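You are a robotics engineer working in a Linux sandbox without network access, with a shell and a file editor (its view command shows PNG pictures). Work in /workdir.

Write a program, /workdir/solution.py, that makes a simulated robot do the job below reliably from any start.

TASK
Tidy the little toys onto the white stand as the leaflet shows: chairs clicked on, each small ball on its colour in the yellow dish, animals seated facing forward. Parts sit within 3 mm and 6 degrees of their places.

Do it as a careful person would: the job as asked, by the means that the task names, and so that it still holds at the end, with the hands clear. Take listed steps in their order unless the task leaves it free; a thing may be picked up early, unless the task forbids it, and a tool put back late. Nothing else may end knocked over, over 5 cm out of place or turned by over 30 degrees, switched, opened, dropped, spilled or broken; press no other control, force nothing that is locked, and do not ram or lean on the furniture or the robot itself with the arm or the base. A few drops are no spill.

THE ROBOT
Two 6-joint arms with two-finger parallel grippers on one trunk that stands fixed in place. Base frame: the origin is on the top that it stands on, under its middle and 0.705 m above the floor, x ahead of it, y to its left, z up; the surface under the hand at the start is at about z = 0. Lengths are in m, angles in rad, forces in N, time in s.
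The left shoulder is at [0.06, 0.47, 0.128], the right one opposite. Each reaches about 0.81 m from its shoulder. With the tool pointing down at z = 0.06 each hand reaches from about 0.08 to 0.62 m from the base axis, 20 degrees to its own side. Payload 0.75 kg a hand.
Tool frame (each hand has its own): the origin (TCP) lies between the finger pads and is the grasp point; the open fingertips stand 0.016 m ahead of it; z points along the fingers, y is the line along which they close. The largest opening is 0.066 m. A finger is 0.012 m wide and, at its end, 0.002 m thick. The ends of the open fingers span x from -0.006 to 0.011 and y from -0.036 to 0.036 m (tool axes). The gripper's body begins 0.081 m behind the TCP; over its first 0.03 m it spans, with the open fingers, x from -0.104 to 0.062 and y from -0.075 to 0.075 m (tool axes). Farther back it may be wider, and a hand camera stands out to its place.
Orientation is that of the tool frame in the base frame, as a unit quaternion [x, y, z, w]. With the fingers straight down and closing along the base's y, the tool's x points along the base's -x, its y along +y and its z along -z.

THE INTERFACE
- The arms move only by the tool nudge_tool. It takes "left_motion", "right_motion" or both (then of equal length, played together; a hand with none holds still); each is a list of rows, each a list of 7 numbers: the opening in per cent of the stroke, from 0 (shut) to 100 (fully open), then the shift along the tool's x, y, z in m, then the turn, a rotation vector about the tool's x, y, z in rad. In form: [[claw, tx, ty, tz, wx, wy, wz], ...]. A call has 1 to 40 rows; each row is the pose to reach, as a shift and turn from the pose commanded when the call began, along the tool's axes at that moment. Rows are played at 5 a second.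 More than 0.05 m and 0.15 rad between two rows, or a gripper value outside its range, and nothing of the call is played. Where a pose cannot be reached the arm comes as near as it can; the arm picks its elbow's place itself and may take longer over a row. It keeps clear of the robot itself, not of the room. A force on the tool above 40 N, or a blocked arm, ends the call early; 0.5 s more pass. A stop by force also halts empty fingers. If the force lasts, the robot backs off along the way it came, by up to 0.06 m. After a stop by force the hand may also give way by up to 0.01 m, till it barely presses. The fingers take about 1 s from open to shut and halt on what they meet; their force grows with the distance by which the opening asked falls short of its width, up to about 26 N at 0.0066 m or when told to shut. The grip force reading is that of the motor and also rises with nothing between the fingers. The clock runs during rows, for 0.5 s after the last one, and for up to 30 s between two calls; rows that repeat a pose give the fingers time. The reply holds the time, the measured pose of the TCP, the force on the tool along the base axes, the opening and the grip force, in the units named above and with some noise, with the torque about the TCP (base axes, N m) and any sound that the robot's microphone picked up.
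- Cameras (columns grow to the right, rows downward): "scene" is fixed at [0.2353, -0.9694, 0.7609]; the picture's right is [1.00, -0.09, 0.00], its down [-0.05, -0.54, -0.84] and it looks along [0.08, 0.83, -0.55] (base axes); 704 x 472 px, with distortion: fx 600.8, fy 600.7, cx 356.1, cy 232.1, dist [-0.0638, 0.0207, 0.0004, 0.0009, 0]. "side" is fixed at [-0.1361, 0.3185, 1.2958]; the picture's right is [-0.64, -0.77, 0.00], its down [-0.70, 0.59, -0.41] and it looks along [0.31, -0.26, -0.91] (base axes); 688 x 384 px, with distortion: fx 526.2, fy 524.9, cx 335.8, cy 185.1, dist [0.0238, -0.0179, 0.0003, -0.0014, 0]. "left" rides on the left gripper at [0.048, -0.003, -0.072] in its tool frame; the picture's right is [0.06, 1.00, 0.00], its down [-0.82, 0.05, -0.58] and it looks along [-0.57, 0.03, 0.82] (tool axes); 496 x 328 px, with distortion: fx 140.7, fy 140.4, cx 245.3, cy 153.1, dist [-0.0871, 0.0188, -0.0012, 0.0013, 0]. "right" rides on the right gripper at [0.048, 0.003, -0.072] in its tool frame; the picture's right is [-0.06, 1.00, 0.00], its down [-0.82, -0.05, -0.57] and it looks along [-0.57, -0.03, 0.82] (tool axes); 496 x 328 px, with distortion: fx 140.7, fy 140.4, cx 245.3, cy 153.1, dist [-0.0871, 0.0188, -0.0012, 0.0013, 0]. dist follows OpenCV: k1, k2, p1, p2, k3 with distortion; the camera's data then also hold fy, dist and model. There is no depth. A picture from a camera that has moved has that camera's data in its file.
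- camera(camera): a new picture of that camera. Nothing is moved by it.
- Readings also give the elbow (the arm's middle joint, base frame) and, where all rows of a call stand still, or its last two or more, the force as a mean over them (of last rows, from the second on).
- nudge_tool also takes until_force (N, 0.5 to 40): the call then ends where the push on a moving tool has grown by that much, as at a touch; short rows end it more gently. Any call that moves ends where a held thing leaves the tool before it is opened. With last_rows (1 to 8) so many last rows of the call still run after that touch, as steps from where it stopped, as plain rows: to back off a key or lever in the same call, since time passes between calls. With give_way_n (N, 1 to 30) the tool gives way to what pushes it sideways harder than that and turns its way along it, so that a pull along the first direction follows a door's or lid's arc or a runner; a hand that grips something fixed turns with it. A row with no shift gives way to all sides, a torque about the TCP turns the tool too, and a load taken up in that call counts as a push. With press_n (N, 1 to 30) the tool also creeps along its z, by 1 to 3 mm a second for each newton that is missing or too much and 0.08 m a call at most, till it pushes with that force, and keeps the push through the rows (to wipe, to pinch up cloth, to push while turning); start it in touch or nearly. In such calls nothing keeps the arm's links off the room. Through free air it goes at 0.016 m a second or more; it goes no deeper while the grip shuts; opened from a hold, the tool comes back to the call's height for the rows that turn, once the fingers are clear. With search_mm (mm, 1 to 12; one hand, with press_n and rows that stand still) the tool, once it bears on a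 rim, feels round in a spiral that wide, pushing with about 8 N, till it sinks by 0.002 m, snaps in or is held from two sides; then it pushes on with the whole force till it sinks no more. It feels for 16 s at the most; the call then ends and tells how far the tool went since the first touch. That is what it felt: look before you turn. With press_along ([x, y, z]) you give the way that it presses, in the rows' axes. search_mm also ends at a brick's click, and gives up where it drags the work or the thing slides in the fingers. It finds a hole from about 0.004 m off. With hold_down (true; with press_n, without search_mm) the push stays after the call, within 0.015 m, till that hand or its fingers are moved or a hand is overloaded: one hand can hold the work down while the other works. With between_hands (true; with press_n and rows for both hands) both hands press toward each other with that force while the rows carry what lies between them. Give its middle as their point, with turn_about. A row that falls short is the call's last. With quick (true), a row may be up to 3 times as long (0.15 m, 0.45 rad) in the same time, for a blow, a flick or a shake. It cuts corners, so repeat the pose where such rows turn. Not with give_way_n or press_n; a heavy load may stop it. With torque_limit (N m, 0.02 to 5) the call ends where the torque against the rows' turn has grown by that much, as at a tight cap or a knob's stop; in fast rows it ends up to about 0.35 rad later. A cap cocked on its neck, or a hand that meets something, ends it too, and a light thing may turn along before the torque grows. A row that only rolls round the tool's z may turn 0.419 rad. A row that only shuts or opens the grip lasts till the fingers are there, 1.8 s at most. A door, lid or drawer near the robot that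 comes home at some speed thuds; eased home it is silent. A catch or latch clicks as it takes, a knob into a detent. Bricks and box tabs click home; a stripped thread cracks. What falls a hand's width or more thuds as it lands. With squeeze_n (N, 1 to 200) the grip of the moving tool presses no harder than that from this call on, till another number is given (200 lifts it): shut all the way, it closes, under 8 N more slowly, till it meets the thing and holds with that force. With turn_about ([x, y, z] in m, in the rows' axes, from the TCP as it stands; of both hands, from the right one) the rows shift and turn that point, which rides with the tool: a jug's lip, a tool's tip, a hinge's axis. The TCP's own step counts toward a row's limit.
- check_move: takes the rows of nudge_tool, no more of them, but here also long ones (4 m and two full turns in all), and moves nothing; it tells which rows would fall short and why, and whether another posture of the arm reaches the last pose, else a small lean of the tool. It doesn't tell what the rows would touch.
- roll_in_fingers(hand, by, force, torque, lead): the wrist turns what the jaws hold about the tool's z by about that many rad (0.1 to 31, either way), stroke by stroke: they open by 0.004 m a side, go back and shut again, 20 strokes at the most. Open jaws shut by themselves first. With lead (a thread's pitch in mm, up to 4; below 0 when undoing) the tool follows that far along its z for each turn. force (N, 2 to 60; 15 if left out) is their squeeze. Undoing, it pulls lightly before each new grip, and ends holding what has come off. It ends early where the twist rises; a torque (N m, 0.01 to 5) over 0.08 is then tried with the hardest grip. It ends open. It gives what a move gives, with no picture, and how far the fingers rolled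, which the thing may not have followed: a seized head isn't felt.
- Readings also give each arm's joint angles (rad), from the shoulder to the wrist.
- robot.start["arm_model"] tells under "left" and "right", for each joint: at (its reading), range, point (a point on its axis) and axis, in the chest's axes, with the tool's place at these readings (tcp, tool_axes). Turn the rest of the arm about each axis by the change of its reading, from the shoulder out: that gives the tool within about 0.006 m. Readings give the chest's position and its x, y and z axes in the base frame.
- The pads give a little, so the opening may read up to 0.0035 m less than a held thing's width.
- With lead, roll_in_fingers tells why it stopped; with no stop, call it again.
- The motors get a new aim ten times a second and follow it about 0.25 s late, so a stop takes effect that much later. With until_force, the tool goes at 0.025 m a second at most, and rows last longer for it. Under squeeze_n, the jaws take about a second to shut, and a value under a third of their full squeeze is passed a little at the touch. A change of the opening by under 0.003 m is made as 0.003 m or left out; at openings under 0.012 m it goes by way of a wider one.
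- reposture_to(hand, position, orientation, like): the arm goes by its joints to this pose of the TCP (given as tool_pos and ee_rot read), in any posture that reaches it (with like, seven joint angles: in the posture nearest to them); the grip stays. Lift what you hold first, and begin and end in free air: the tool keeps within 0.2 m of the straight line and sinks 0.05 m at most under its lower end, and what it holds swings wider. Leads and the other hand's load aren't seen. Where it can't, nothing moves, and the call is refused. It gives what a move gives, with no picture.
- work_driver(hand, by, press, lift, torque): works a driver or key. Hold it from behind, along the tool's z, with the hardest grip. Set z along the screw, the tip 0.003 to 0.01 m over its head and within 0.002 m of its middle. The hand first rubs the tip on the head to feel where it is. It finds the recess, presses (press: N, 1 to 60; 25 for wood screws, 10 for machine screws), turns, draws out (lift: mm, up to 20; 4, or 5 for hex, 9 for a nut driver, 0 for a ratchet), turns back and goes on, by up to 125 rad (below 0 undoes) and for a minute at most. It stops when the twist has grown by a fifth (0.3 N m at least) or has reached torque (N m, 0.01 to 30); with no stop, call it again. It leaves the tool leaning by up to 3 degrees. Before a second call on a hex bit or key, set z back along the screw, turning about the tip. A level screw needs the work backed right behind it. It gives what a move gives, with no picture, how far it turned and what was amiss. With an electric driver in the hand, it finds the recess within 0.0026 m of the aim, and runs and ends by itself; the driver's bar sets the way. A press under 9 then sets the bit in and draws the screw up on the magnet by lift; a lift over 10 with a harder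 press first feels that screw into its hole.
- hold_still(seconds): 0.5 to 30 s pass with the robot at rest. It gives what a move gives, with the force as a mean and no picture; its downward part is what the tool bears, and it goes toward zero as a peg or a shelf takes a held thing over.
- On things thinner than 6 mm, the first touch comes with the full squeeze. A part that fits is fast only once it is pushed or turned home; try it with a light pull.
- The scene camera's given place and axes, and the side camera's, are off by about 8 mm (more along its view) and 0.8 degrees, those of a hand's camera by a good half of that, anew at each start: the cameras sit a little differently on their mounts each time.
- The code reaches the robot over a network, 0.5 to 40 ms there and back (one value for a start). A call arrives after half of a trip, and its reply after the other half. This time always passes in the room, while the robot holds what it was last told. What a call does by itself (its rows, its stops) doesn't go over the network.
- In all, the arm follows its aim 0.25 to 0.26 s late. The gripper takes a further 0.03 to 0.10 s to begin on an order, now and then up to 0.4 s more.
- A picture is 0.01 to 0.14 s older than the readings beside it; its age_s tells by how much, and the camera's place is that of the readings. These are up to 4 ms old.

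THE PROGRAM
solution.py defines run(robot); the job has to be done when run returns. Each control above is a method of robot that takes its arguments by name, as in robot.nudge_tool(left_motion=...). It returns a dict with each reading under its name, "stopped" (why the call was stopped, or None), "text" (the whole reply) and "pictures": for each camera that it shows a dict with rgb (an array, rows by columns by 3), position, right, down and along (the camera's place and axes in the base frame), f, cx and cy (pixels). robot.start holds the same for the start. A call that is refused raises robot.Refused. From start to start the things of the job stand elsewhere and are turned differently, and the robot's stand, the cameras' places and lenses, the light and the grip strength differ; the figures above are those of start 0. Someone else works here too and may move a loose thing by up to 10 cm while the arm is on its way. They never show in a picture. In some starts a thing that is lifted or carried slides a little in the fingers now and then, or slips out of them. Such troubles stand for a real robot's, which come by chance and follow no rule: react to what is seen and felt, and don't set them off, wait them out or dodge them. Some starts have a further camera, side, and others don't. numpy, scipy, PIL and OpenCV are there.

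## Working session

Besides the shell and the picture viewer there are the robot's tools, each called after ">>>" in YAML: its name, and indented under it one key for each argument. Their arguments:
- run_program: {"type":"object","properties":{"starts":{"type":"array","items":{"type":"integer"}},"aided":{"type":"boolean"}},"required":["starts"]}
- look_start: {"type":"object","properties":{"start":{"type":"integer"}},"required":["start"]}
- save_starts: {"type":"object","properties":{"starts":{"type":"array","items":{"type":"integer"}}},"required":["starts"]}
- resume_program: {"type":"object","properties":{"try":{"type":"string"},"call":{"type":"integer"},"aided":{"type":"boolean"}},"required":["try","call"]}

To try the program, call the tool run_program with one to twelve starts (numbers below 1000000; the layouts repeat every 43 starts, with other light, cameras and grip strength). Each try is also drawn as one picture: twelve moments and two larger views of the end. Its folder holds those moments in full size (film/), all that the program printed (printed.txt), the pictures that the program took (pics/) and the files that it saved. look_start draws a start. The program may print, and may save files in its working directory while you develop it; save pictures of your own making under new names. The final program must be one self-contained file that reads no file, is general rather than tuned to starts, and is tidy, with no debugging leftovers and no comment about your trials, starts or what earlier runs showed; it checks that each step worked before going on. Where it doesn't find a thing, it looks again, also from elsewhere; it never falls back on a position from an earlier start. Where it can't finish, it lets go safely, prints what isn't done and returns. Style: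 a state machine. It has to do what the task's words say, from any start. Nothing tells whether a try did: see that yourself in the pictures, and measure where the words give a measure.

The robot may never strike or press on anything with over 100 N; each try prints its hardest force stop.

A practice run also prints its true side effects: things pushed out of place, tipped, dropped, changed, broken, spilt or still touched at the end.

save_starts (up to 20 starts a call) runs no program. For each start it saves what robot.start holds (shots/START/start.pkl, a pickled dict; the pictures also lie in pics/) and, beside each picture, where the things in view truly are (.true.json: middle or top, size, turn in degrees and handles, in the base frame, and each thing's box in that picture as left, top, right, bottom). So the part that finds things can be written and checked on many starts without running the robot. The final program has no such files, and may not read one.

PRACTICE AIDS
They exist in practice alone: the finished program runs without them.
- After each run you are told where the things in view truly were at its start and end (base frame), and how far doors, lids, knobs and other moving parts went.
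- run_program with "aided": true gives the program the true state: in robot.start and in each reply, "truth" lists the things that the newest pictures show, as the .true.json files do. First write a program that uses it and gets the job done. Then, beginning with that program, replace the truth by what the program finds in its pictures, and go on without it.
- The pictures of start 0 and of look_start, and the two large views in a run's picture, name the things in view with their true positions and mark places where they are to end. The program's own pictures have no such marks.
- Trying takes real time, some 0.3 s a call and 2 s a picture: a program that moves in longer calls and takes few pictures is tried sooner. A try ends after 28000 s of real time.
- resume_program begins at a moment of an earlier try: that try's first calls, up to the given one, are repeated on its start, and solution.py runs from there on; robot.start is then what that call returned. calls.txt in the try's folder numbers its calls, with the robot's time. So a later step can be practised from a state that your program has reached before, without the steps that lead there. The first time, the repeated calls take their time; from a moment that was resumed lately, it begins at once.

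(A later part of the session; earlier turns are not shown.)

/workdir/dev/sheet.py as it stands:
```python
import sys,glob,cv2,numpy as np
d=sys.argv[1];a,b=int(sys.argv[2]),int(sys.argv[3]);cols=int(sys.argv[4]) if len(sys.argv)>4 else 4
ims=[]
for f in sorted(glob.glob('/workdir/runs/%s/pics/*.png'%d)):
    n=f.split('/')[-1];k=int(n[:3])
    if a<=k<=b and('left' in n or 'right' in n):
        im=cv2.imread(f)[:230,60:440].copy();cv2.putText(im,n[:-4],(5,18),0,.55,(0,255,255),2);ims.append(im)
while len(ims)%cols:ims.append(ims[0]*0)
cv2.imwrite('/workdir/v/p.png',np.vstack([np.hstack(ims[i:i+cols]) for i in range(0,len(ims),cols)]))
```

```bash
cd /workdir && cat src/j_job.py
```

```text
# ---------------------------------------------------------------- the job

JOINT_WEIGHTS = np.array([3, 3, 3, 1.5, 1.5, 0.5])
LANES = {"left": [0.1, 0.33], "right": [-0.15]}
ROUGHLY, RESTING, IN_HAND = spread(20, 15, 6, 10), spread(10, 3, 0.5, 15), spread(4, 4, 5, 8)
SEATED, FIXED = spread(5, 0.4, 0.5, 10), spread(1, 1, 0.2, 0.6)
SURE, LIKELY, HELD = 0.46, 0.35, 0.27  # least scores of a fit: anywhere, where the thing is expected, in the fingers
TRIES, STOPS = 14, 25                  # for each part, and in all


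class Job:
    """A state machine: each state is a method that returns the next one."""

    def __init__(self, robot):
        self.robot = robot
        self.hands = [Hand(robot, side) for side in ("left", "right")]
        self.stand, self.parts = Stand(), leaflet_parts()
        self.ground, self.smooth = unexplored_ground(), None
        self.hand = self.part = None  # the hand at work and the part in question
        self.grip = None              # the tool's pose in that part's frame
        self.source = None            # where the part was picked up
        self.stopover = None          # where it is to be set down, if not on its seat
        self.vouched = False          # whether the other hand has just seen the stand
        self.surveys = self.stops = self.misses = 0

    def run(self):
        state = self.survey
        while state and self.stops < 2 * STOPS:
            try:
                state = state()
            except (Stopped, self.robot.Refused):
                self.stops, state = self.stops + 1, self.recover
        missing = [part.name for part in self.parts if not part.seated]
        print("Not in place: " + ", ".join(missing) if missing else "All toys are in place.")

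    # -------- what is where

    def things(self, *without):
        return [(thing.shape, thing.frame) for thing in (self.stand, *self.parts)
                if thing.frame is not None and thing not in without]

    def terrain(self, *without):
        walls = max([0.51, *[abs(frame[1, 3]) + 0.12 for _, frame in self.things()]])
        return Terrain(self.ground, self.things(*without, *[hand.load for hand in self.hands]), walls)

    def place_stand(self, frame):
        for part in self.parts:
            if part.seated:
                part.frame = frame @ inverse(self.stand.frame) @ part.frame
        self.stand.frame = frame

    def seat(self, part):
        return self.stand.frame @ part.seat

    def target(self, height=0.0):
        """The tool's pose that puts its load at the height over where it is to go."""
        goal = self.seat(self.part) if self.stopover is None else self.stopover
        return shifted(goal @ inverse(self.hand.held), UP * height)

    def is_held(self):
        return self.hand.gap > 0.5 * self.part.gap

    def is_on_peg(self, shift=7, angle=15):
        return self.part.peg and is_near(self.hand.tool @ self.hand.held, self.seat(self.part), shift, angle)

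    # -------- moving and looking

    def travel(self, goal):
        hand = self.hand
        hand.follow(hand.paced(route(hand, goal, self.terrain(), hand.balls()), 0.03 if hand.load is None else 0.015))

    def lift(self, height):
        hand = self.hand
        goal = hand.tool_at(hand.joints_for(shifted(hand.tool, UP * height), 0.3))
        hand.go(goal, 0.01 if hand.load is None else 0.005)

    def park(self, hand):
        self.hand, rest = hand, pose(hand.chain.shoulder * (1, 0.85, 0) + (0.17, 0, 0.25), DOWN)
        if not is_near(hand.tool, rest, 60, 180):
            self.travel(rest)

    def use(self, hand):
        for other in self.hands:
            if other is not hand:
                self.park(other)
        self.hand = hand

    def look_at(self, point, ranges, leans, earlier=None):
        """A view of the point: one unlike the earlier ones, or without those one with the hand square."""
        hand = self.hand
        frames = hand.viewpoints(point, ranges, leans)
        joints = hand.joints_for(frames)
        if earlier is None:
            cost = norm(turn_of(frames[:, :3, :3] @ DOWN), axis=1)
        else:
            unlike = [norm((joints - view.joints) * JOINT_WEIGHTS, axis=1) for view in earlier]
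            cost = 0.3 * norm((joints - hand.joints) * JOINT_WEIGHTS, axis=1) - np.min(unlike or [0], 0)
        free = (hand.chain.room(joints) > 0.08) & (self.terrain().clearance(frames, hand.balls()) > 22 * MM)
        if free.any():
            self.travel(frames[free][cost[free].argmin()])
        return hand.look()

    def look_around(self, point, ranges=(0.22, 0.26)):
        """Three views of the point, by the nearest free hand."""
        free = [hand for hand in self.hands if hand.load is None]
        self.use(min(free, key=lambda hand: norm(hand.chain.shoulder - point)))
        views = []
        for _ in range(3):
            views.append(self.look_at(point, ranges, (0, 18, 35), views))
        return views

    def sweep(self, hand):
        """Views of the table along lanes that run away from the robot."""
        self.use(hand)
        return [self.look_at(np.array([x, y, 0.02]), [0.29], (0, 10, 20, 30))
                for number, y in enumerate(LANES[hand.side]) for x in (0.44, 0.29, 0.14)[::(-1) ** number]]

    def sight(self, calibration, view):
        """Calibrates with the stand, if the view shows it."""
        reaches, fit = (12, 8, 5, 3, 2), None
        view.hand.placed(view)
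        if calibration.sightings[view.hand]:
            fit = Fit([view], self.stand.shape, calibration.stand, ROUGHLY, (), reaches)
        if fit is None or fit.support < 0.7:
            fit = likeliest(upright_fits(self.stand, [view], [], ROUGHLY, reaches))
        if fit and fit.support > 0.7 and fit.count > 120:
            calibration.add(view, fit)
            calibration.solve()

    def leads(self, part):
        """Places to look for the part: where it was last, then wherever a sweep shows its colour."""
        if part.frame is not None:
            yield apply(part.frame, part.patch) * (1, 1, 0) + 25 * MM * UP
        views = [view for hand in self.hands for view in self.sweep(hand)]
        for fit in self.ranked(part, tumbled_fits(part, views, self.things(), 8))[:3]:
            yield apply(fit.frame, part.patch)

    def ranked(self, part, fits):
        """The likeliest fits first; those on few edges, tilted, or where something unknown stood, count for less."""
        for fit in fits:
            fit.score *= fit.count / (fit.count + 20)
            fit.score -= 0.1 * self.is_cluttered(apply(fit.frame, part.patch)) + 0.03 * (tilt_of(fit.frame) > 3 * DEG)
        return sorted(fits, key=lambda fit: -fit.score)

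    def is_cluttered(self, place):
        """Whether something unknown stood at the place when the table was surveyed."""
        return self.ground[FINE.cells(place)] > 20 * MM

    def sees_load(self, view, least=HELD):
        """Measures the part between the fingers anew, if the view shows it there."""
        hand, part = self.hand, self.part
        expected = view.tool @ hand.held
        fit = best_fit(part, [view], self.things(part), expected, IN_HAND, (10, 6, 4, 2.5, 2), 0.4)
        seen = fit.score > least and is_near(fit.frame, expected, 25, 360)
        if seen:
            hand.held, part.frame = inverse(view.tool) @ fit.frame, fit.frame
        return seen

    def clings(self, view):
        """Whether the part has come up with the open hand."""
        left_behind = best_fit(self.part, [view], self.things(self.part), self.part.frame, RESTING, faith=0.3)
        return left_behind.score < SURE and self.sees_load(view, max(left_behind.score + 0.1, LIKELY))

    def sees_stand(self, views):
        """Measures the stand anew, if it is still where it was."""
        chairs = [part for part in self.parts if isinstance(part, Chair)]
        fixed = chairs if all(chair.seated for chair in chairs) else []
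        fit = Fit(views, Stand(fixed).shape, self.stand.frame, FIXED, self.things(self.stand, *fixed), (5, 4, 2.5, 2))
        if fit.support > 0.55:
            self.place_stand(fit.frame)
        return fit.support > 0.55

    def locate_stand(self, views):
        """Whether the views show the stand, with all that is on it, where it was or anywhere else."""
        if self.sees_stand(views):
            return True
        seated = [part for part in self.parts if part.seated]
        fit = likeliest(upright_fits(Stand(seated), views, self.things(self.stand, *seated), RESTING), LIKELY)
        if fit:
            self.place_stand(fit.frame)
        return bool(fit) and self.sees_stand(views)

    def sits_right(self, part, views, leeway=0.0):
        """Whether the views show the part on its seat, within its play and the leeway; they also tell its pose."""
        fit = best_fit(part, views, self.things(part), self.seat(part), SEATED, faith=0.3)
        if fit.score > LIKELY:
            part.frame = fit.frame
        play = np.add(part.play, leeway + 0.07 * part.tries)
        return fit.score > LIKELY and is_near(fit.frame, self.seat(part), *play)

    # -------- planning

    def costs(self, terrain, frames):
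        """The awkwardness of each grip, for each hand, on the part at these poses."""
        tools = frames[..., None, :, :] @ self.part.grips
        return np.array([awkwardness(hand, tools, terrain, self.part) for hand in self.hands])

    def stopovers(self, terrain):
        """Poses on smooth, free table, as near to both arms as may be: upright, and lying if the part lies now."""
        part, tilt = self.part, tilt_of(self.part.frame)
        attitudes, radius = [pose((part.resting - 3 * MM) * UP)], part.width + 8 * MM
        if tilt > 50 * DEG and part.leaning > 90:
            level = turn(unit(np.cross(UP, part.frame[:3, 2])) * (np.pi / 2 - tilt)) @ part.frame[:3, :3]
            lying = pose(rotation=level) @ pose(-part.patch)
            attitudes, radius = attitudes + [shifted(lying, -UP * apply(lying, part.points)[:, 2].min())], part.reach
        free = self.smooth & FINE.workable & (terrain.heights < 6 * MM)
        room = cv2.distanceTransform(free.astype(np.uint8), cv2.DIST_L2, 5) * FINE.pitch
        far = np.max([norm(FINE.xy - hand.chain.shoulder[:2], axis=-1) for hand in self.hands], 0)
        cost, spots = far - terrain.layers[5].clip(0, 0.09) + 9 * np.maximum(radius - room, 0), []
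        for _ in range(3):
            spots.append(FINE.xy[np.unravel_index(cost.argmin(), FINE.shape)])
            cost[norm(FINE.xy - spots[-1], axis=-1) < 50 * MM] += 1
        return np.array([pose((*spot, 0), yaw=yaw) @ attitude
                         for attitude in attitudes for spot in spots for yaw in part.yaws[::2]])

    # -------- states

    def survey(self):
        """Calibrates both arms on the stand, and finds the parts and whatever else stands about."""
        self.surveys += 1
        if self.surveys > 4:
            return self.finish
        calibration, views = Calibration(self.hands), []
        for hand in self.hands:
            along, around = self.sweep(hand), []
            for view in along:
                if calibration.stand is None or view.shows(calibration.stand[:3, 3]):
                    self.sight(calibration, view)
            while calibration.stand is not None and len(around) < 5:
                top = apply(calibration.stand, STAND_TOP * MM * UP)
                around.append(self.look_at(top, (0.26, 0.3), (0, 18, 35), around))
                self.sight(calibration, around[-1])
            views += along + around
        if not calibration.is_sound():
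            return self.survey
        views = [view.hand.placed(view) for view in views]
        self.stand.frame = calibration.stand
        for part in sorted(self.parts, key=lambda part: -part.width):
            fit = likeliest(upright_fits(part, views, self.things(), RESTING), LIKELY + 0.05)
            part.frame = fit and fit.frame
        self.ground, self.smooth = explored_ground(views, self.things())
        return self.choose

    def choose(self):
        """Turns to a part that the survey has missed, or else to the first one of the leaflet that isn't seated."""
        missed = [part for part in self.parts if part.frame is None and not part.tries]
        due = [part for part in self.parts
               if not part.seated and part.tries < TRIES and (not part.base or part.base.seated)]
        if self.stops >= STOPS or not missed + due:
            return self.review
        self.part = (missed + due)[0]
        self.part.tries += 1
        return self.find if self.part.frame is None else self.plan

    def find(self):
        """Looks for a part that isn't where it was thought to be, however it lies now."""
        part = self.part
        for place in self.leads(part):
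            for _ in range(2):
                views, part.frame = self.look_around(place), None
                if part.base and self.sees_stand(views) and self.sits_right(part, views, 0.3):
                    part.seated = True
                    return self.choose
                part.frame = None
                fits = upright_fits(part, views, self.things(), RESTING) + tumbled_fits(part, views, self.things(), 2)
                if not (fit := likeliest(self.ranked(part, fits), 0.15)):
                    break
                looked_at, place = place, apply(fit.frame, part.patch)
                if fit.score > (LIKELY if norm(place - looked_at) < 40 * MM else SURE):
                    part.frame = fit.frame
                    if self.is_cluttered(place):
                        self.ground[norm(FINE.xy - place[:2], axis=-1) < part.reach] = 5 * MM
                    return self.choose
        part.tries += 4
        return self.choose

    def find_stand(self):
        """Looks for the stand with the free hand, while the other one keeps its load."""
        carrier, self.misses = self.hand, self.misses + 1
        self.lift(40 * MM)
        self.vouched = self.locate_stand(self.look_around(self.stand.frame[:3, 3], (0.3, 0.34)))
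        self.use(carrier)
        return self.carry

    def plan(self):
        """Chooses the hand and the grip, and a stopover on the table if one grip won't do."""
        part, terrain = self.part, self.terrain(self.part)
        loose = (lambda cost: cost.min(-1, keepdims=True)) if isinstance(part, Ball) else (lambda cost: cost)
        taking, putting = self.costs(terrain, part.frame) + part.grip_costs, loose(self.costs(terrain, self.seat(part)))
        cost, self.stopover = taking + putting, None
        if cost.min() > 2.3:
            stopovers = self.stopovers(terrain)
            between, onward = loose(self.costs(terrain, stopovers)), putting
            for _ in range(2):
                by_way = between + (between + (part.grip_costs + onward)[:, None]).min((0, 2))[:, None]
                onward = np.minimum(putting, by_way.min(1))
            both = taking[:, None] + by_way
            if both.min() < cost.min():
                choice = both.min((0, 2)).argmin()
                cost, self.stopover = both[:, choice], stopovers[choice]
        if not np.isfinite(cost.min()):
            part.tries += 3
            return self.find
        hand, grip = np.unravel_index(cost.argmin(), cost.shape)
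        self.grip = part.grips[grip]
        self.use(self.hands[hand])
        return self.approach

    def approach(self):
        """Lowers the open hand around the part, which it watches on the way."""
        hand, part = self.hand, self.part
        hand.opening, planned = part.opening, part.frame
        self.travel(shifted(planned @ self.grip, UP * part.rise))
        for share in (0.6, 0.0, None):
            fit = best_fit(part, [hand.look()], self.things(part), part.frame, RESTING, faith=0.15)
            if fit.score > LIKELY:
                part.frame = fit.frame
            if fit.score <= LIKELY or not is_near(fit.frame, planned, 10, 12):
                self.lift(part.rise)
                return self.choose if fit.score > SURE else self.find
            if share is not None:
                hand.go(shifted(part.frame @ self.grip, UP * share * part.rise), 0.008)
        hand.settle(shifted(part.frame @ self.grip, -UP * part.sink), pose(PAD), 1.2 * MM, 3)
        return self.grasp

    def grasp(self):
        """Closes the fingers and lifts, unless the part is a chair that is on its peg already."""
        hand, part = self.hand, self.part
        hand.load, hand.held, hand.snapped = part, inverse(hand.tool) @ part.frame, False
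        hand.held[1, 3] -= apply(hand.held, part.pinch)[1]
        self.source, self.misses = part.frame, 0
        hand.grip(0)
        if abs(hand.gap - part.gap) > 9 * MM:
            return self.let_go
        if not (isinstance(part, Chair) and self.is_on_peg()):
            self.lift(part.rise)
        return self.carry

    def carry(self):
        """Makes sure of the hold, and brings the part over where it is to go."""
        hand, part = self.hand, self.part
        if not self.is_held():
            return self.let_go
        if isinstance(part, Chair) and self.is_on_peg():
            self.stopover = None
            return self.press if self.misses < 3 else self.release
        seen, terrain = self.sees_load(hand.look()), self.terrain()
        if isinstance(part, Ball):
            grip = part.grips[self.costs(terrain, self.target() @ hand.held)[self.hands.index(hand)].argmin()]
            hand.held = pose(hand.held[:3, 3], grip[:3, :3].T)
        fit_to_go = np.isfinite(awkwardness(hand, self.target(), terrain, part, 0))
        if not fit_to_go or (self.stopover is None and (not seen or self.misses > 3 or self.stops > STOPS)):
            spots = self.stopovers(terrain)
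            cost = awkwardness(hand, spots @ inverse(hand.held), terrain, part) + 2 * tilt_of(spots)
            self.stopover = spots[cost.argmin()] if np.isfinite(cost.min()) else self.source
        self.travel(self.target(part.rise))
        return self.lower

    def lower(self):
        """Lines the part up with its place in ever smaller steps, watching both."""
        hand, part = self.hand, self.part
        if self.stopover is not None:
            self.sees_load(hand.look())
            hand.go(self.target(10 * MM), 0.008)
            hand.push(self.target(-3 * MM))
            return self.release
        heights = part.peg + np.array([5.5, 2.5, 2.5, 2.5] if part.peg else [8, 4, 1.3, 1.3, 1.3]) * MM
        vouched, self.vouched = self.vouched, False
        for height in heights:
            view, planned = hand.look(), self.target()
            if not self.is_held():
                return self.let_go
            if not self.sees_load(view) or not is_near(self.target(), planned, 20, 15):
                return self.retry
            if not self.sees_stand([view]) and not vouched:
                return self.find_stand
            if self.target(height)[2, 3] < hand.tool[2, 3] - 5 * MM:
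                hand.go(self.target(height), 0.008)
            if hand.settle(self.target(height), hand.held, 0.6 * MM, 4) and height == heights[-1]:
                break
        return self.engage if part.peg else self.release

    def engage(self):
        """Starts the part onto its peg, by feel if it comes down on the peg's rim."""
        hand, part = self.hand, self.part
        hand.push(self.target(part.peg - 6 * MM))
        if (hand.tool - self.target(part.peg))[2, 3] > -3 * MM:
            hand.feel()
            view = hand.look()
            if not (self.sees_load(view) or hand.snapped):
                return self.retry
            self.sees_stand([view])
        return self.press

    def press(self):
        """Pushes the part down its peg; a chair ever harder while it sits straight, till it is heard to snap on."""
        hand, part = self.hand, self.part
        for depth in part.pushes:
            if hand.snapped or hand.force[2] > 30:
                break
            if depth > 10 * MM and not (self.sees_load(hand.look()) and self.is_on_peg(3.5, 6)):
                return self.retry
            hand.push(self.target(-depth))
            if not (hand.snapped or self.is_on_peg()):
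                return self.retry
        part.seated = isinstance(part, Chair) and (hand.snapped or self.is_on_peg(3, 6))
        return self.release

    def retry(self):
        """Rises to line the part up anew."""
        self.misses += 1
        self.lift(15 * MM)
        return self.carry

    def release(self):
        """Opens the fingers, rises and checks how the part sits."""
        hand, part = self.hand, self.part
        hand.grip(0, 2)
        part.frame, hand.load = hand.tool @ hand.held, None
        hand.grip(part.opening)
        self.lift(part.rise)
        view = hand.look()
        if not part.seated and part.tries < TRIES and self.clings(view):
            hand.load, part.tries, self.stopover, self.misses = part, part.tries + 1, None, 0
            hand.grip(0)
            return self.carry
        if self.stopover is None:
            self.sees_stand([view])
            right = self.sits_right(part, [view])
            part.seated = (hand.snapped or (part.seated and right)) if isinstance(part, Chair) else right
        return self.choose

    def let_go(self):
        """Gives up a hold that has failed."""
        hand, part = self.hand, self.part
        part.frame, hand.load = hand.tool @ hand.held, None
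        hand.grip(part.opening)
        self.lift(50 * MM)
        return self.find

    def recover(self):
        """Goes on after a move was stopped."""
        if self.smooth is None:
            self.lift(30 * MM)
            return self.survey
        if self.hand.load and self.hand.load.seated:
            return self.release
        for hand in self.hands:
            if hand.load:
                self.use(hand)
                self.misses += 1
                return self.carry
        self.lift(40 * MM)
        return self.choose

    def review(self):
        """Looks over the parts that lie loose on their seats."""
        views = self.look_around(apply(self.stand.frame, np.array([0, 20, 55]) * MM), (0.25, 0.28))
        self.locate_stand(views)
        loose = [part for part in self.parts if part.seated and not part.peg]
        amiss = [part for part in loose if not self.sits_right(part, views, 0.6)]
        for part in amiss:
            part.seated = False
        return self.choose if amiss else self.finish

    def finish(self):
        """Takes the hands away."""
        for hand in self.hands:
            self.park(hand)


def run(robot):
    Job(robot).run()
```

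```bash
cd /workdir && ls runs/031_start1074/pics | grep png | awk -F_ '{print $1"_"$2}' | tr '\n' ' ' | sed 's/.png//g' | head -c 6000; echo; ls runs/031_start1074/film
```

```text
000_left 000_right 000_scene 000_side 004_left 007_left 009_left 012_left 014_left 017_left 020_left 023_left 028_left 030_left 033_left 039_right 041_right 044_right 047_right 051_right 054_right 058_right 062_right 068_left 070_left 072_left 077_left 079_left 084_left 089_left 095_left 099_left 102_left 104_left 106_left 113_left 123_left 125_left 127_left 130_left 134_left 136_left 143_left 154_left 156_left 158_left 160_left 166_left 168_left 174_left 183_left 187_left 189_left 191_left 194_left 196_left 200_left 204_left 210_left 214_left 216_left 218_left 224_left 228_left 231_left 233_left 238_left 243_right 245_right 247_right 252_right 254_right 258_right 263_right 269_right 271_right 273_right 275_right 279_right 281_right 286_right 290_right 296_right 300_right 302_right 304_right 306_right 309_right 312_right 315_right 319_right 324_right 330_right 334_left 337_left 342_left 344_left 346_left 348_left 352_left 355_left 360_left 365_left 371_left 373_left 375_left 377_left 381_left 385_left 391_left 396_left 401_left 403_left 405_left 407_left 410_left 412_left 419_left 421_left 426_left 428_left 430_left 432_left 435_left 437_left 443_left 449_left 454_left 462_left 464_left 466_left 468_left 471_left 473_left 477_left 480_left 486_left 488_left 491_left 495_left 499_left 501_left 503_left 507_left 509_left 511_left 516_left 521_left 523_left 525_left 527_left 530_left 532_left 538_left 542_left 549_left 551_left 553_left 555_left 558_left 560_left 563_left 565_left 571_left 573_left 576_left 578_left 581_left 583_left 586_left 588_left 594_left 596_left 598_left 600_left 604_left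 606_left 608_left 613_left 620_left 622_left 624_left 626_left 630_left 632_left 634_left 636_left 642_left 644_left 646_left 650_left 
00_0s.png
01_38s.png
02_67s.png
03_115s.png
04_192s.png
05_280s.png
06_348s.png
07_497s.png
08_624s.png
09_857s.png
10_1005s.png
11_1124s.png
```

View /workdir/runs/031_start1074/film.png

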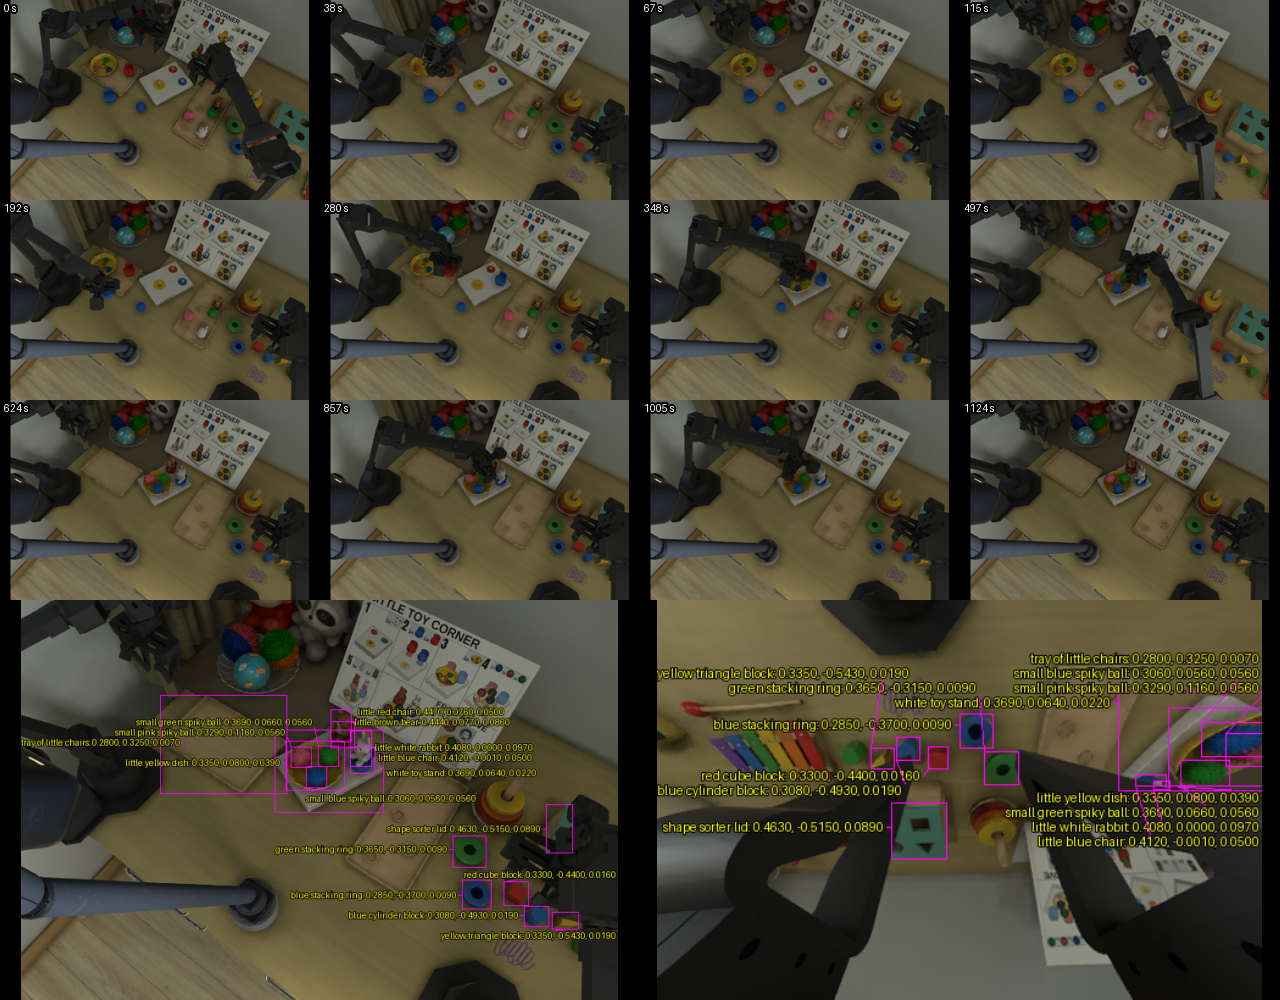

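```bash
cd /workdir && python dev/sheet.py 031_start1074 330 440 5 && cat src/h_parts.py
```

```text
# ---------------------------------------------------------------- the parts

PAD = np.array([3.6, 0, 16.5]) * MM  # between the middles of the fingertips' ends


class Thing:
    """Something to be found by a patch of its colour."""

    patch = np.zeros(3)  # the middle of that patch
    width = 0.0          # its radius
    resting = 3 * MM     # the usual height of the origin
    turns = 24           # headings worth trying in a search
    grain = 0.1 * MM     # the finest detail that its model has right
    steady = 0.0         # keeps a fit from turning where a turn doesn't show

    def __init__(self, name, shape, colour):
        self.name, self.shape, self.colour, self.frame = name, shape, COLOUR[colour], None
        self.yaws = np.arange(self.turns) * 2 * np.pi / self.turns
        self.reach = norm(self.patch - shape.middle) + 1.15 * shape.radius


class Stand(Thing):
    """The stand, with the given parts on their seats."""

    patch, width, resting, turns = np.array([*DISH_PEG, STAND_TOP]) * MM, 30 * MM, 0.0, 36

    def __init__(self, parts=()):
        super().__init__("stand", Assembly(stand_shape(), [(part.shape, part.seat[:3, 3]) for part in parts]), "yellow")
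        self.width = max([self.width, *[part.width for part in parts]])


class Part(Thing):
    """Something to be gripped and put on its seat, a pose on the stand."""

    pinch = np.zeros(3)  # the point that the fingers close on
    depths = [0.0]       # how far the fingertips may reach past it
    sink = 0.0           # how much deeper they may go once they are lined up
    gap = opening = 0.0  # between the fingers: holding it, and on the way to it
    rise = 50 * MM       # from the grip to where the fingertips are well above it
    peg = 0.0            # the height of the peg that it goes on
    pushes = [4 * MM]    # how far past its seat the hand aims to press it down that peg, one after the other
    crosswise = 0.0      # the cost of a grip from front to back
    leaning = 48         # how far a grip may lean from its axis (degrees)
    play = (2.0, 4.0)    # how far from its seat it may be seen (mm and degrees)

    def __init__(self, name, shape, colour, seat, base=None):
        super().__init__(name, shape, colour)
        self.seat, self.base = pose(np.array(seat) * MM), base
        self.seated, self.tries = False, 0
        heading, lean, depth = [values.ravel() for values in np.meshgrid(
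            np.arange(0, 360, 10) * DEG, np.arange(-self.leaning, self.leaning + 1, 6) * DEG, self.depths)]
        self.grips = pose(self.pinch, about(2, heading) @ about(1, lean) @ DOWN) @ pose(depth[:, None] * UP - PAD)
        self.grip_costs = self.crosswise * np.cos(heading) ** 4 + 2 * (depth < depth.max())
        self.points = shape.points[ConvexHull(shape.points).vertices]


class Chair(Part):
    patch, width = 20 * MM * UP, 28 * MM
    pinch, crosswise, leaning = 13 * MM * UP, 0.1, 120
    gap, opening, peg, pushes = 55 * MM, 66 * MM, 10.7 * MM, np.arange(4, 55, 5) * MM

    def __init__(self, colour):
        super().__init__(colour + " chair", chair_shape(colour), colour, (*CHAIR_PEGS[colour], STAND_TOP))


class Dish(Part):
    patch, width, play = 10 * MM * UP, 60 * MM, (2.0, 2.7)
    pinch, sink, gap, opening, rise, peg = 8 * MM * UP, 1.5 * MM, 26 * MM, 37 * MM, 40 * MM, 15.3 * MM

    def __init__(self):
        super().__init__("dish", dish_shape(), "yellow", (*DISH_PEG, STAND_TOP))


class Ball(Part):
    width, resting, turns, grain, steady = 22 * MM, 27 * MM, 1, 2.4 * MM, spread(1e3, 1e3, 1e-3, 1e-3)
    depths, gap, opening = [9 * MM], 43 * MM, 60 * MM

    def __init__(self, colour, dish):
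        seat = (*np.add(DISH_PEG, CUPS[colour]), STAND_TOP + BALL_SEAT)
        super().__init__(colour + " ball", ball_shape(colour), colour, seat, dish)


class Animal(Part):
    patch, width = np.array([0, 3, 35]) * MM, 20 * MM
    pinch, depths, crosswise, leaning = np.array([0, 3.2, 53.3]) * MM, [9 * MM, 4.5 * MM], 0.6, 120
    gap, opening, rise, play = 34 * MM, 56 * MM, 62 * MM, (1.4, 4.0)

    def __init__(self, name, fur, features, chair):
        seat = chair.seat[:3, 3] / MM + (0, -3.75, SEAT_TOP)
        super().__init__(name, animal_shape(fur, features), fur, seat, chair)


def leaflet_parts():
    """The parts in the leaflet's order."""
    blue, red, dish = Chair("blue"), Chair("red"), Dish()
    return [blue, red, dish, *[Ball(colour, dish) for colour in CUPS],
            Animal("rabbit", "white", RABBIT, blue), Animal("bear", "brown", BEAR, red)]


def awkwardness(hand, frames, terrain, part, margin=1.0):
    """The cost of tool poses at a part: infinite where they are out of reach or touch something, by the margin."""
    lean, slant = np.pi - tilt_of(frames), abs(frames[..., 2, 1])
    costs, chosen = np.full(lean.shape, np.inf), (lean < (66 - 10 * margin) * DEG) & (slant < 0.5 - 0.15 * margin)
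    frames, lean, slant = frames[chosen], lean[chosen], slant[chosen]
    room = np.minimum(*[hand.chain.room(hand.joints_for(shifted(frames, UP * lift))) for lift in (0, part.rise)])
    clear = terrain.clearance(frames, hand_balls(part.opening))
    cost = lean ** 2 + 3 * slant + 0.04 / np.clip(room, 0.01, 0.4) + 2 * MM / np.clip(clear, 1e-4, 15 * MM)
    costs[chosen] = np.where((room > 0.04 * margin) & (clear > (4 * margin - 2) * MM), cost, np.inf)
    return costs
```

View /workdir/v/p.png

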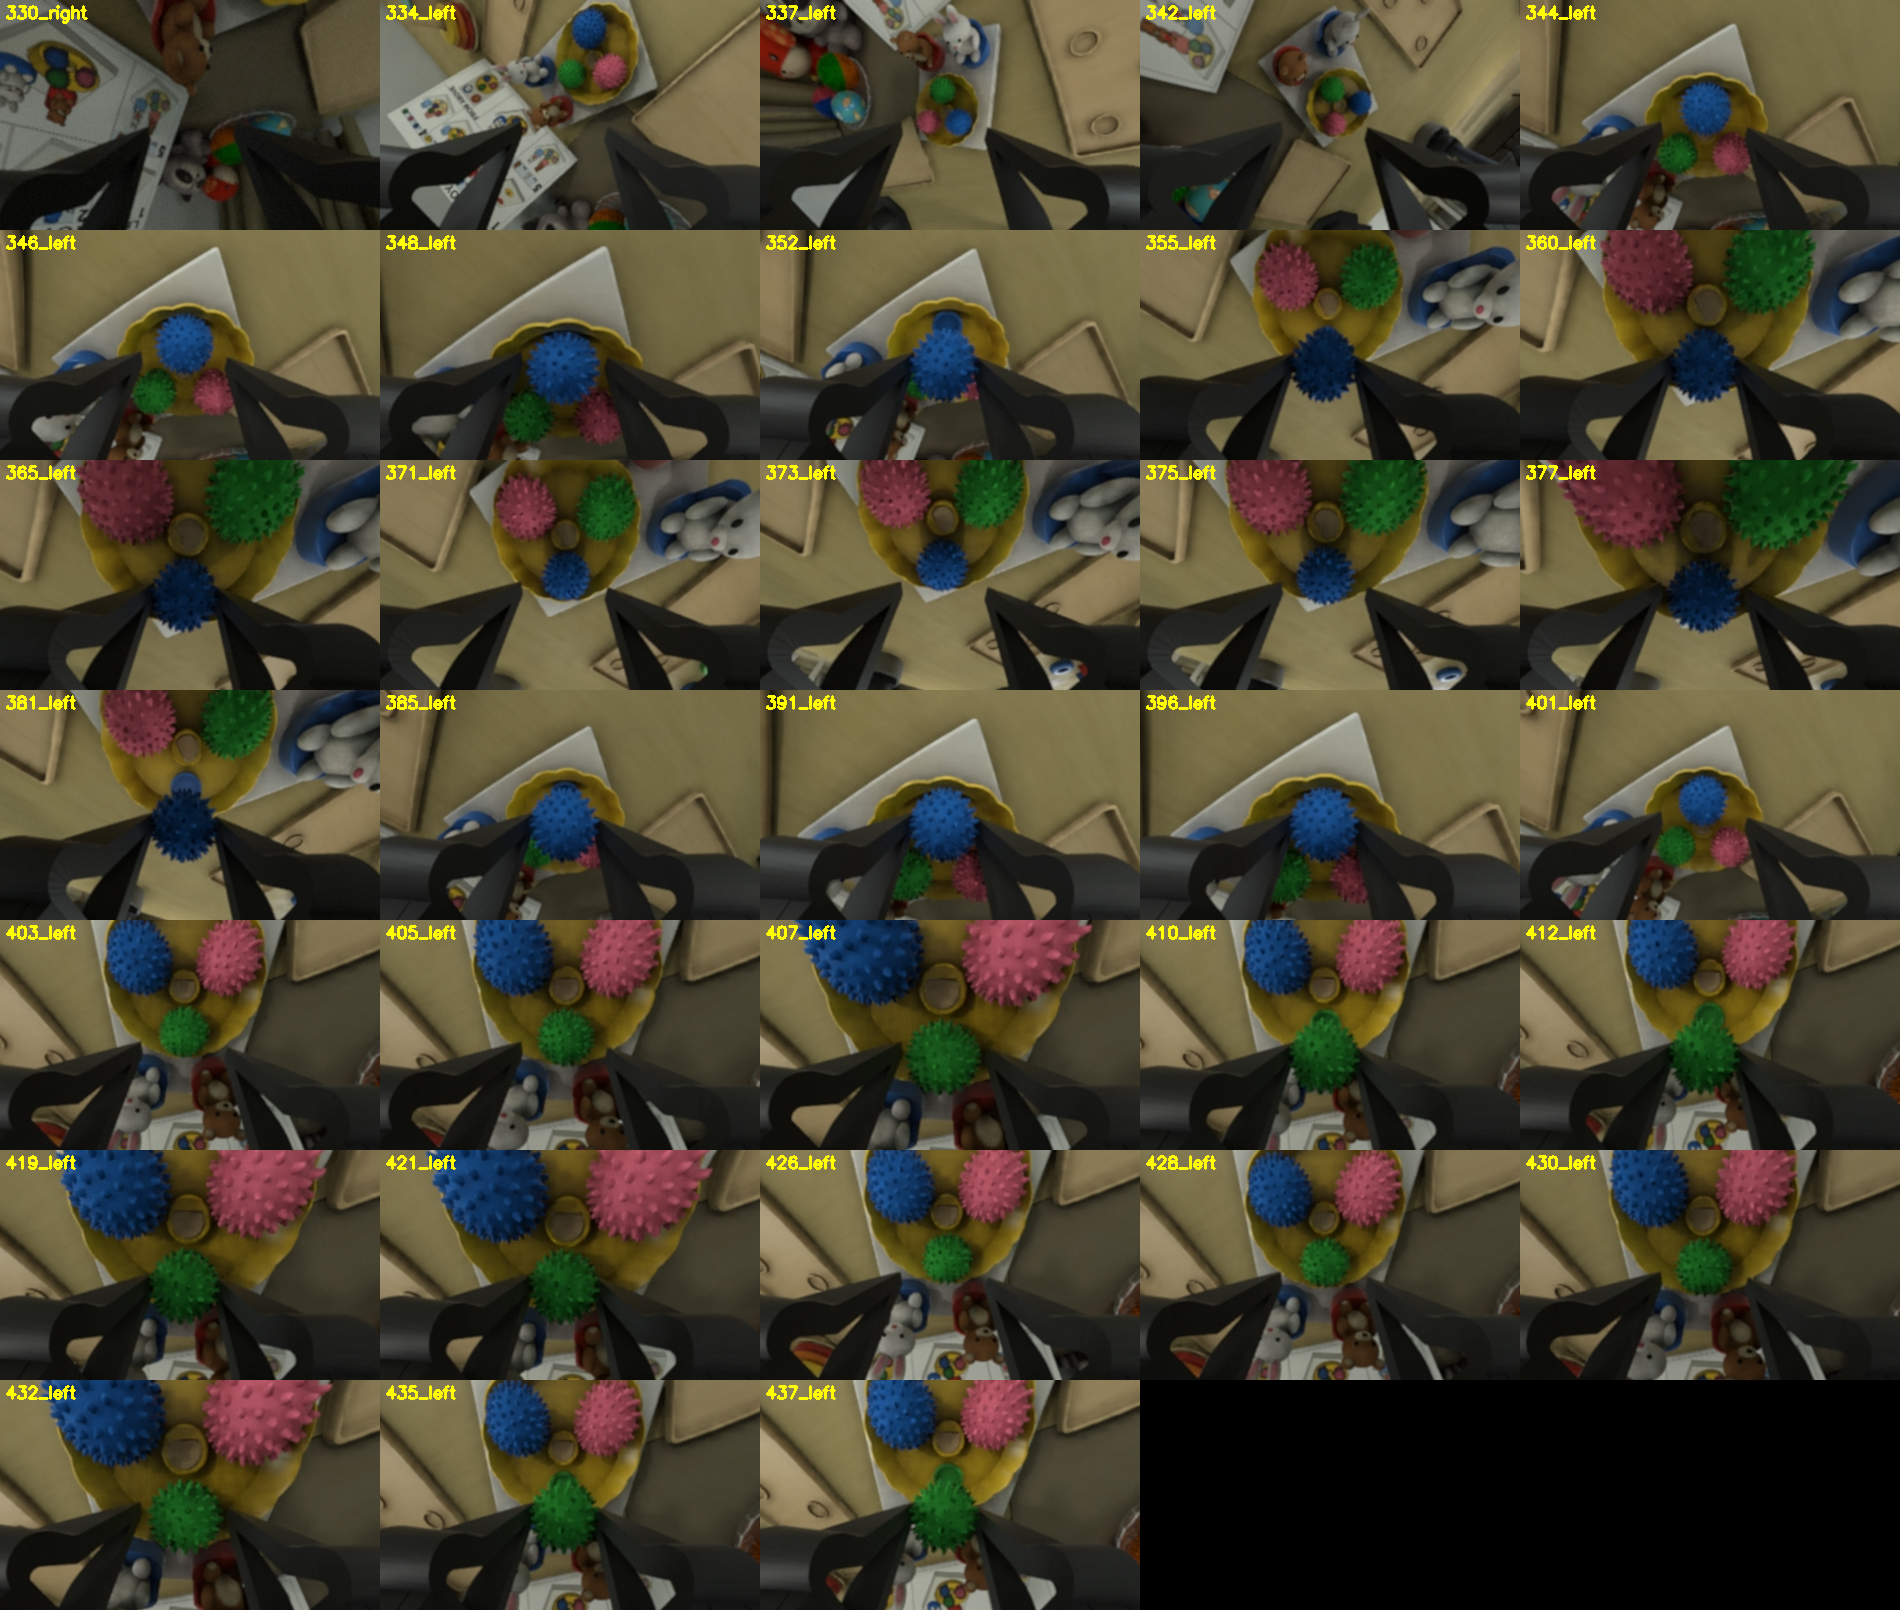

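```bash
cd /workdir && python dev/sheet.py 031_start1074 150 240 5 && cat src/f_hand.py && cat dev/wrap.py
```

```text
DOWN = np.diag([-1.0, 1.0, -1.0])


def hand_balls(opening):
    """Balls (centre and radius, in the tool's frame) that cover the hand."""
    tips = [(8.6, 0, 16.5, 0), (8.6, 2, 16.5, 0), (3.6, 2, 16.5, 0), (-1.4, 2, 16.5, 0), (-1.4, 0, 16.5, 0)]
    roots = [(26, 4, -44, 0), (24, 27, -39, 0), (-2, 26, -47, 0), (-28, 25, -56, 0), (-28, 7, -56, 0)]
    knuckle = [(x, 15, z, 13) for x, z in ((16, -50), (0, -56), (-16, -62), (13, -68), (0, -74), (-14, -76))]
    finger = np.vstack([*np.linspace(tips, roots, 7), knuckle]) + (0, opening / MM / 2, 0, 0)
    body = [(0, y, -111, 30) for y in (-45, -15, 15, 45)] + [(0, 0, -150, 42), (0, 0, -200, 45)]
    underside = [(x, y, min(-90, x / 4 - 83), 10) for x in range(22, -100, -15)
                 for y in np.linspace(-1, 1, 10) * min(66, 84 + 0.7 * x)]
    camera_and_bracket = [(48, 0, -86, 18), (45, 0, -112, 20), (-45, 0, -120, 25), (-80, 0, -116, 28)]
    return np.vstack([finger, finger * (1, -1, 1, 1), body, underside, camera_and_bracket]) * MM


class Hand(Arm):
    """An arm with the camera on its gripper."""

    def __init__(self, robot, side):
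        super().__init__(robot, side)
        self.load = self.held = None  # the part in the fingers, and its pose in the tool's frame
        view, fingers = View(robot.start["pictures"][side]), finger_shape(self.gap)
        view.frame = inverse(self.reading) @ view.frame
        fits = [Fit([view], fingers, pose(9 * MM * (np.array(shift) - 1)), spread(5, 5, 0.3, 0.3),
                    reaches=(14, 10, 6, 4, 2.5, 2), expected=np.eye(4)) for shift in np.ndindex(3, 3, 3)]
        self.mount = inverse(max(fits, key=lambda fit: fit.count).frame) @ view.frame

    def balls(self):
        if self.load is None:
            return hand_balls(self.opening)
        points = apply(self.held, self.load.points)
        return np.vstack([hand_balls(self.gap), np.c_[points, np.zeros(len(points))]])

    def view_of(self, reply):
        view = View(reply["pictures"][self.side])
        view.hand, view.joints = self, self.joints
        view.riders.append((finger_shape(self.gap), inverse(self.mount)))
        return self.placed(view)

    def placed(self, view):
        view.tool = self.tool_at(view.joints)
        view.frame = view.tool @ self.mount
        return view

    def look(self):
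        reply = self.robot.camera(camera=self.side)
        self.listen(reply)
        view = self.view_of(reply)
        if self.load is not None:
            self.load.frame = view.tool @ self.held
        return view

    def viewpoints(self, point, ranges, leans):
        """Tool poses, all around, from which the camera sees the point clear of the fingers."""
        bearing, lean, yaw, far = [values.ravel() for values in np.meshgrid(
            np.arange(12) * 30 * DEG, np.multiply(leans, DEG), np.arange(12) * 30 * DEG, ranges)]
        rotation = about(2, bearing) @ about(1, lean) @ about(2, yaw - bearing) @ DOWN
        return pose(point, rotation) @ pose(-self.mount[:3, 3] - far[:, None] * unit(UP - 0.12 * AHEAD))


class Calibration:
    """Estimates the errors of both arms, with the stand's place, from sightings of the stand."""

    DEVIATIONS = np.r_[np.array([0.5, 0.5, 0.5, 5, 5, 5]) * DEG,
                       deviations(3, 3, 0.2, 0.6), deviations(1.2, 1.2, 0.3, 0.1)]

    def __init__(self, hands):
        self.hands, self.sightings = hands, {hand: [] for hand in hands}
        self.stand, self.misses = None, np.zeros(0)

    def add(self, view, fit):
        doubt = 0.3 * np.linalg.inv(fit.information + spread(30, 30, 10, 10))
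        weights = np.linalg.inv(np.linalg.cholesky(doubt + np.diag(deviations(0.15, 0.15, 0.07, 0.07) ** 2)))
        self.sightings[view.hand].append((view.joints, inverse(view.tool) @ fit.frame, weights))
        if self.stand is None:
            self.stand = pose(fit.frame[:3, 3] * (1, 1, 0), yaw=yaw_of(fit.frame))
            self.unknowns = np.r_[np.zeros(36), self.stand[:2, 3] / MM, yaw_of(fit.frame) / DEG]

    def is_sound(self):
        """Whether both hands have seen the stand often enough, and always at the same place."""
        return min(map(len, self.sightings.values())) >= 4 and np.percentile(norm(self.misses, axis=1), 85) < 15

    def _residuals(self, unknowns):
        self.stand, misses = pose((*unknowns[36:38] * MM, 0), yaw=unknowns[38] * DEG), []
        for hand, errors in zip(self.hands, unknowns[:36].reshape(2, 18)):
            hand.correct(errors * self.DEVIATIONS)
            if self.sightings[hand]:
                joints, seen, weights = map(np.array, zip(*self.sightings[hand]))
                misses.append((weights @ offset(hand.tool_at(joints) @ seen, self.stand)[..., None])[..., 0])
        self.misses = np.vstack(misses)
        return np.r_[self.misses.ravel(), unknowns[:36]]

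    def solve(self):
        self.unknowns = least_squares(self._residuals, self.unknowns, loss="soft_l1", f_scale=2, max_nfev=40).x
        self._residuals(self.unknowns)
"""Logs states and fits of the job; appended to the program in practice."""
import pickle,time,json,traceback
np.set_printoptions(precision=1,suppress=True,linewidth=220)
_U=np.array([MM,MM,MM,DEG,DEG,DEG]);_OUT=open('notes.txt','w');_J={'ev':[]}
_N={'stand':'white toy stand','dish':'little yellow dish','red chair':'little red chair','blue chair':'little blue chair','pink ball':'small pink spiky ball','blue ball':'small blue spiky ball','green ball':'small green spiky ball','bear':'little brown bear','rabbit':'little white rabbit'}
def _note(*a):print(*a,file=_OUT,flush=True)
class _Rec:
    def __init__(s,robot):s.r=robot;s.start=robot.start;s.Refused=robot.Refused;s.log=[];s.truth={};s.clock=0;s.seen(robot.start)
    def seen(s,r):
        for x in r.get('truth',[]):
            o=s.truth.get(x['name']);j=_J.get('job')
            if o and j and (norm(np.subtract(o['centre'],x['centre']))>.0025) and not any(h.load is not None and _N[h.load.name]==x['name'] for h in j.hands) and not(j.part and _N[j.part.name]==x['name'] and _J['state'] in('release',)):_note('   MOVED',len(s.log),x['name'],o['centre'],x['centre'],x.get('yaw'),x.get('tilt'))
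            s.truth[x['name']]=x
        s.clock=r.get('clock',s.clock)
    def __getattr__(s,n):
        def f(**k):
            try:r=getattr(s.r,n)(**k)
            except s.Refused as e:_note('   REFUSED',n,e);raise
            s.log.append((n,k,r));s.seen(r)
            if 'out of reach' in r['text']:_note('   call',len(s.log),'REACH',[l for l in r['text'].split('\n') if 'out of reach' in l])
            if r.get('heard') or r.get('stopped'):_note('   call',len(s.log),'HEARD',r.get('heard'),'STOPPED',r.get('stopped'))
            return r
        return f
def _tp(t):
    M=pose(t['centre'],yaw=t['yaw']*DEG)
    if 'ball' not in t['name']:M[2,3]=t['foot_top_z'][0]
    return M
def _rel(j,p):
    T=j.robot.truth
    if _N[p.name] not in T or _N['stand'] not in T:return ''
    t=T[_N[p.name]];M=inverse(_tp(T[_N['stand']])@p.seat)@_tp(t)
    return 'TRUE %s'%(M[:3,3]*1e3)+('' if 'ball' in p.name else ' yaw %.0f tilt %s'%(yaw_of(M)/DEG,t['tilt']))
def _est(j,p,F):
    M=inverse(j.seat(p))@F;return 'EST %s'%(offset(M,np.eye(4))/_U)
def _state(n):
    f=getattr(Job,n)
    def g(s):
        _J['state']=n
        if n!='choose':_note('%s %s %s call %d t %.0f'%(n.upper(),s.part.name if s.part else '',s.hand.side if s.hand else '',len(s.robot.log),s.robot.clock))
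        if n in('find','find_stand','retry','recover','let_go'):_J['ev'].append(n+':'+(s.part.name if s.part else ''))
        r=f(s)
        if n=='plan' and s.grip is not None:_note('   grip lean %.0f head %.0f stopover %s'%(180-tilt_of(s.grip)/DEG,np.arctan2(-s.grip[0,1],s.grip[1,1])/DEG,None if s.stopover is None else s.stopover[:3,3]*1e3))
        if n=='carry' and s.stopover is not None:_note('   to stopover',s.stopover[:3,3]*1e3)
        if n=='grasp':_note('   gap %.1f'%(s.hand.gap*1e3))
        if n=='survey':_note('   missing',[p.name for p in s.parts if p.frame is None])
        if n=='find' and s.part.frame is not None:_note('   found at',s.part.frame[:3,3]*1e3,'tilt %.0f'%(tilt_of(s.part.frame)/DEG),{k:v for k,v in s.robot.truth.get(_N[s.part.name],{}).items() if k in('centre','yaw','tilt')})
        return r
    setattr(Job,n,g)
for _n in _STATES:_state(_n)
_bf=best_fit
def best_fit(thing,views,others,start,*a,**k):
    f=_bf(thing,views,others,start,*a,**k);j=_J['job'];st=_J['state']
    if st not in('survey','find') or (f.score>.36 and thing.name!='stand'):_note('   fit %s sc %.2f sup %.2f n %d'%(thing.name,f.score,f.support,f.count),offset(f.frame,start)/_U if st not in('survey','find','release','review') else (f.frame[:3,3]*1e3,round(tilt_of(f.frame)/DEG)) if st in('survey','find') else '',_est(j,thing,f.frame)+' '+_rel(j,thing) if st in('release','review','lower') and thing.name!='stand' else '')
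    return f
_ss=Job.sees_stand
def _s(s,v):
    o=s.stand.frame;r=_ss(s,v);d=offset(s.stand.frame,o)/_U
    if not r or abs(d[:3]).max()>1.2:_note('   stand',r,d)
    return r
Job.sees_stand=_s
_so=Calibration.is_sound
def _s2(s):
    _note('   sightings',[len(x) for x in s.sightings.values()],np.sort(norm(s.misses,axis=1)));return _so(s)
Calibration.is_sound=_s2
_pu=Arm.push
def _p(s,t):
    e=offset(s.tool,t)/_U;r=_pu(s,t);_note('   push from',e,'to',offset(s.tool,t)/_U,'f',s.force);return r
Arm.push=_p
_fe=Arm.feel
def _p3(s):
    j=_J['job'];_J['ev'].append('feel:'+j.part.name);_fe(s);_note('   FEEL to',offset(s.tool,j.target())/_U,[l for l in s.reply['text'].split('\n') if 'first touch' in l or 'stopped' in l])
Arm.feel=_p3
_se=Arm.settle
def _p2(s,t,*a):
    n=len(s.robot.log);r=_se(s,t,*a);_note('   settle',r,len(s.robot.log)-n,offset(s.tool@a[0],t@a[0])/_U);return r
Arm.settle=_p2
_tr=Job.travel
def _t(s,goal):
    h=s.hand
    if h.load is not None and _J['state']=='carry' and _DROP.get(h.load.name):
        share=_DROP[h.load.name].pop(0)
        path=h.paced(route(h,goal,s.terrain(),h.balls()),0.015);n=max(int(share*len(path)),1)
        h.follow(path[:n]);h.opening=h.load.opening;h.send([path[min(n+k,len(path)-1)]+h.bias for k in(2,4,6)]);h.grip(0);_note('   DROPPED');raise Stopped('dropped')
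    _tr(s,goal);e=offset(h.tool,goal)/_U
    if _J['state'] in('approach','carry') and abs(e[:3]).max()>5:_note('   TRAVEL off',e)
Job.travel=_t
_en=Job.engage
def _e(s):
    if _DROP.get('jam') and isinstance(s.part,Chair) and not hasattr(s.part,'jammed'):
        s.part.jammed=1;g=np.random.default_rng(len(s.robot.log));a=g.uniform(0,7);d=g.uniform(1.3,3)*MM*np.array([np.cos(a),np.sin(a),0]);h=s.hand
        h.held=inverse(h.tool)@shifted(h.tool@h.held,d);_note('   JAM',d*1e3);h.settle(s.target(s.part.peg+2.5*MM),h.held,.6*MM,4)
    return _en(s)
Job.engage=_e
_ch=Job.choose
def _c(s):
    if _DROP.get('jam') and all(p.seated for p in s.parts[:2]):return s.finish
    return _ch(s)
Job.choose=_c
def run(robot):
    robot=_Rec(robot);t=time.time();j=None
    if _DROP.get('animals'):
        g=np.random.default_rng(int(robot.start['pictures']['left']['rgb'].sum()));_DROP.pop('animals')
        for n in('bear','rabbit'):_DROP[n]=[round(g.uniform(.05,.3),2)]
        _note('DROPS',_DROP)
    if _DROP.get('random'):
        g=np.random.default_rng(int(robot.start['pictures']['left']['rgb'].sum()))
        for n in g.choice(list(_N)[1:],_DROP.pop('random'),False,np.array([3,2,2,1,1,1,3,3])/16):_DROP[str(n)]=[round(g.uniform(.15,.9),2)]
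        _note('DROPS',_DROP)
    try:
        _J['state']='';j=Job(robot);_J['job']=j;j.run()
    except BaseException:_note(traceback.format_exc());raise
    finally:
        for p in j.parts if j else ():_note('FINAL',p.name,'tries',p.tries,p.seated,_rel(j,p))
        _note('EVENTS',_J['ev'])
        import resource;_note('END real %.0f s, cpu %.0f s, clock %.0f, %.0f MB'%(time.time()-t,time.process_time(),robot.clock,resource.getrusage(0).ru_maxrss/1e3),resource.getrlimit(resource.RLIMIT_AS),resource.getrlimit(resource.RLIMIT_CPU));pickle.dump(dict(log=robot.log,start=robot.start),open('log.pkl','wb'))
```

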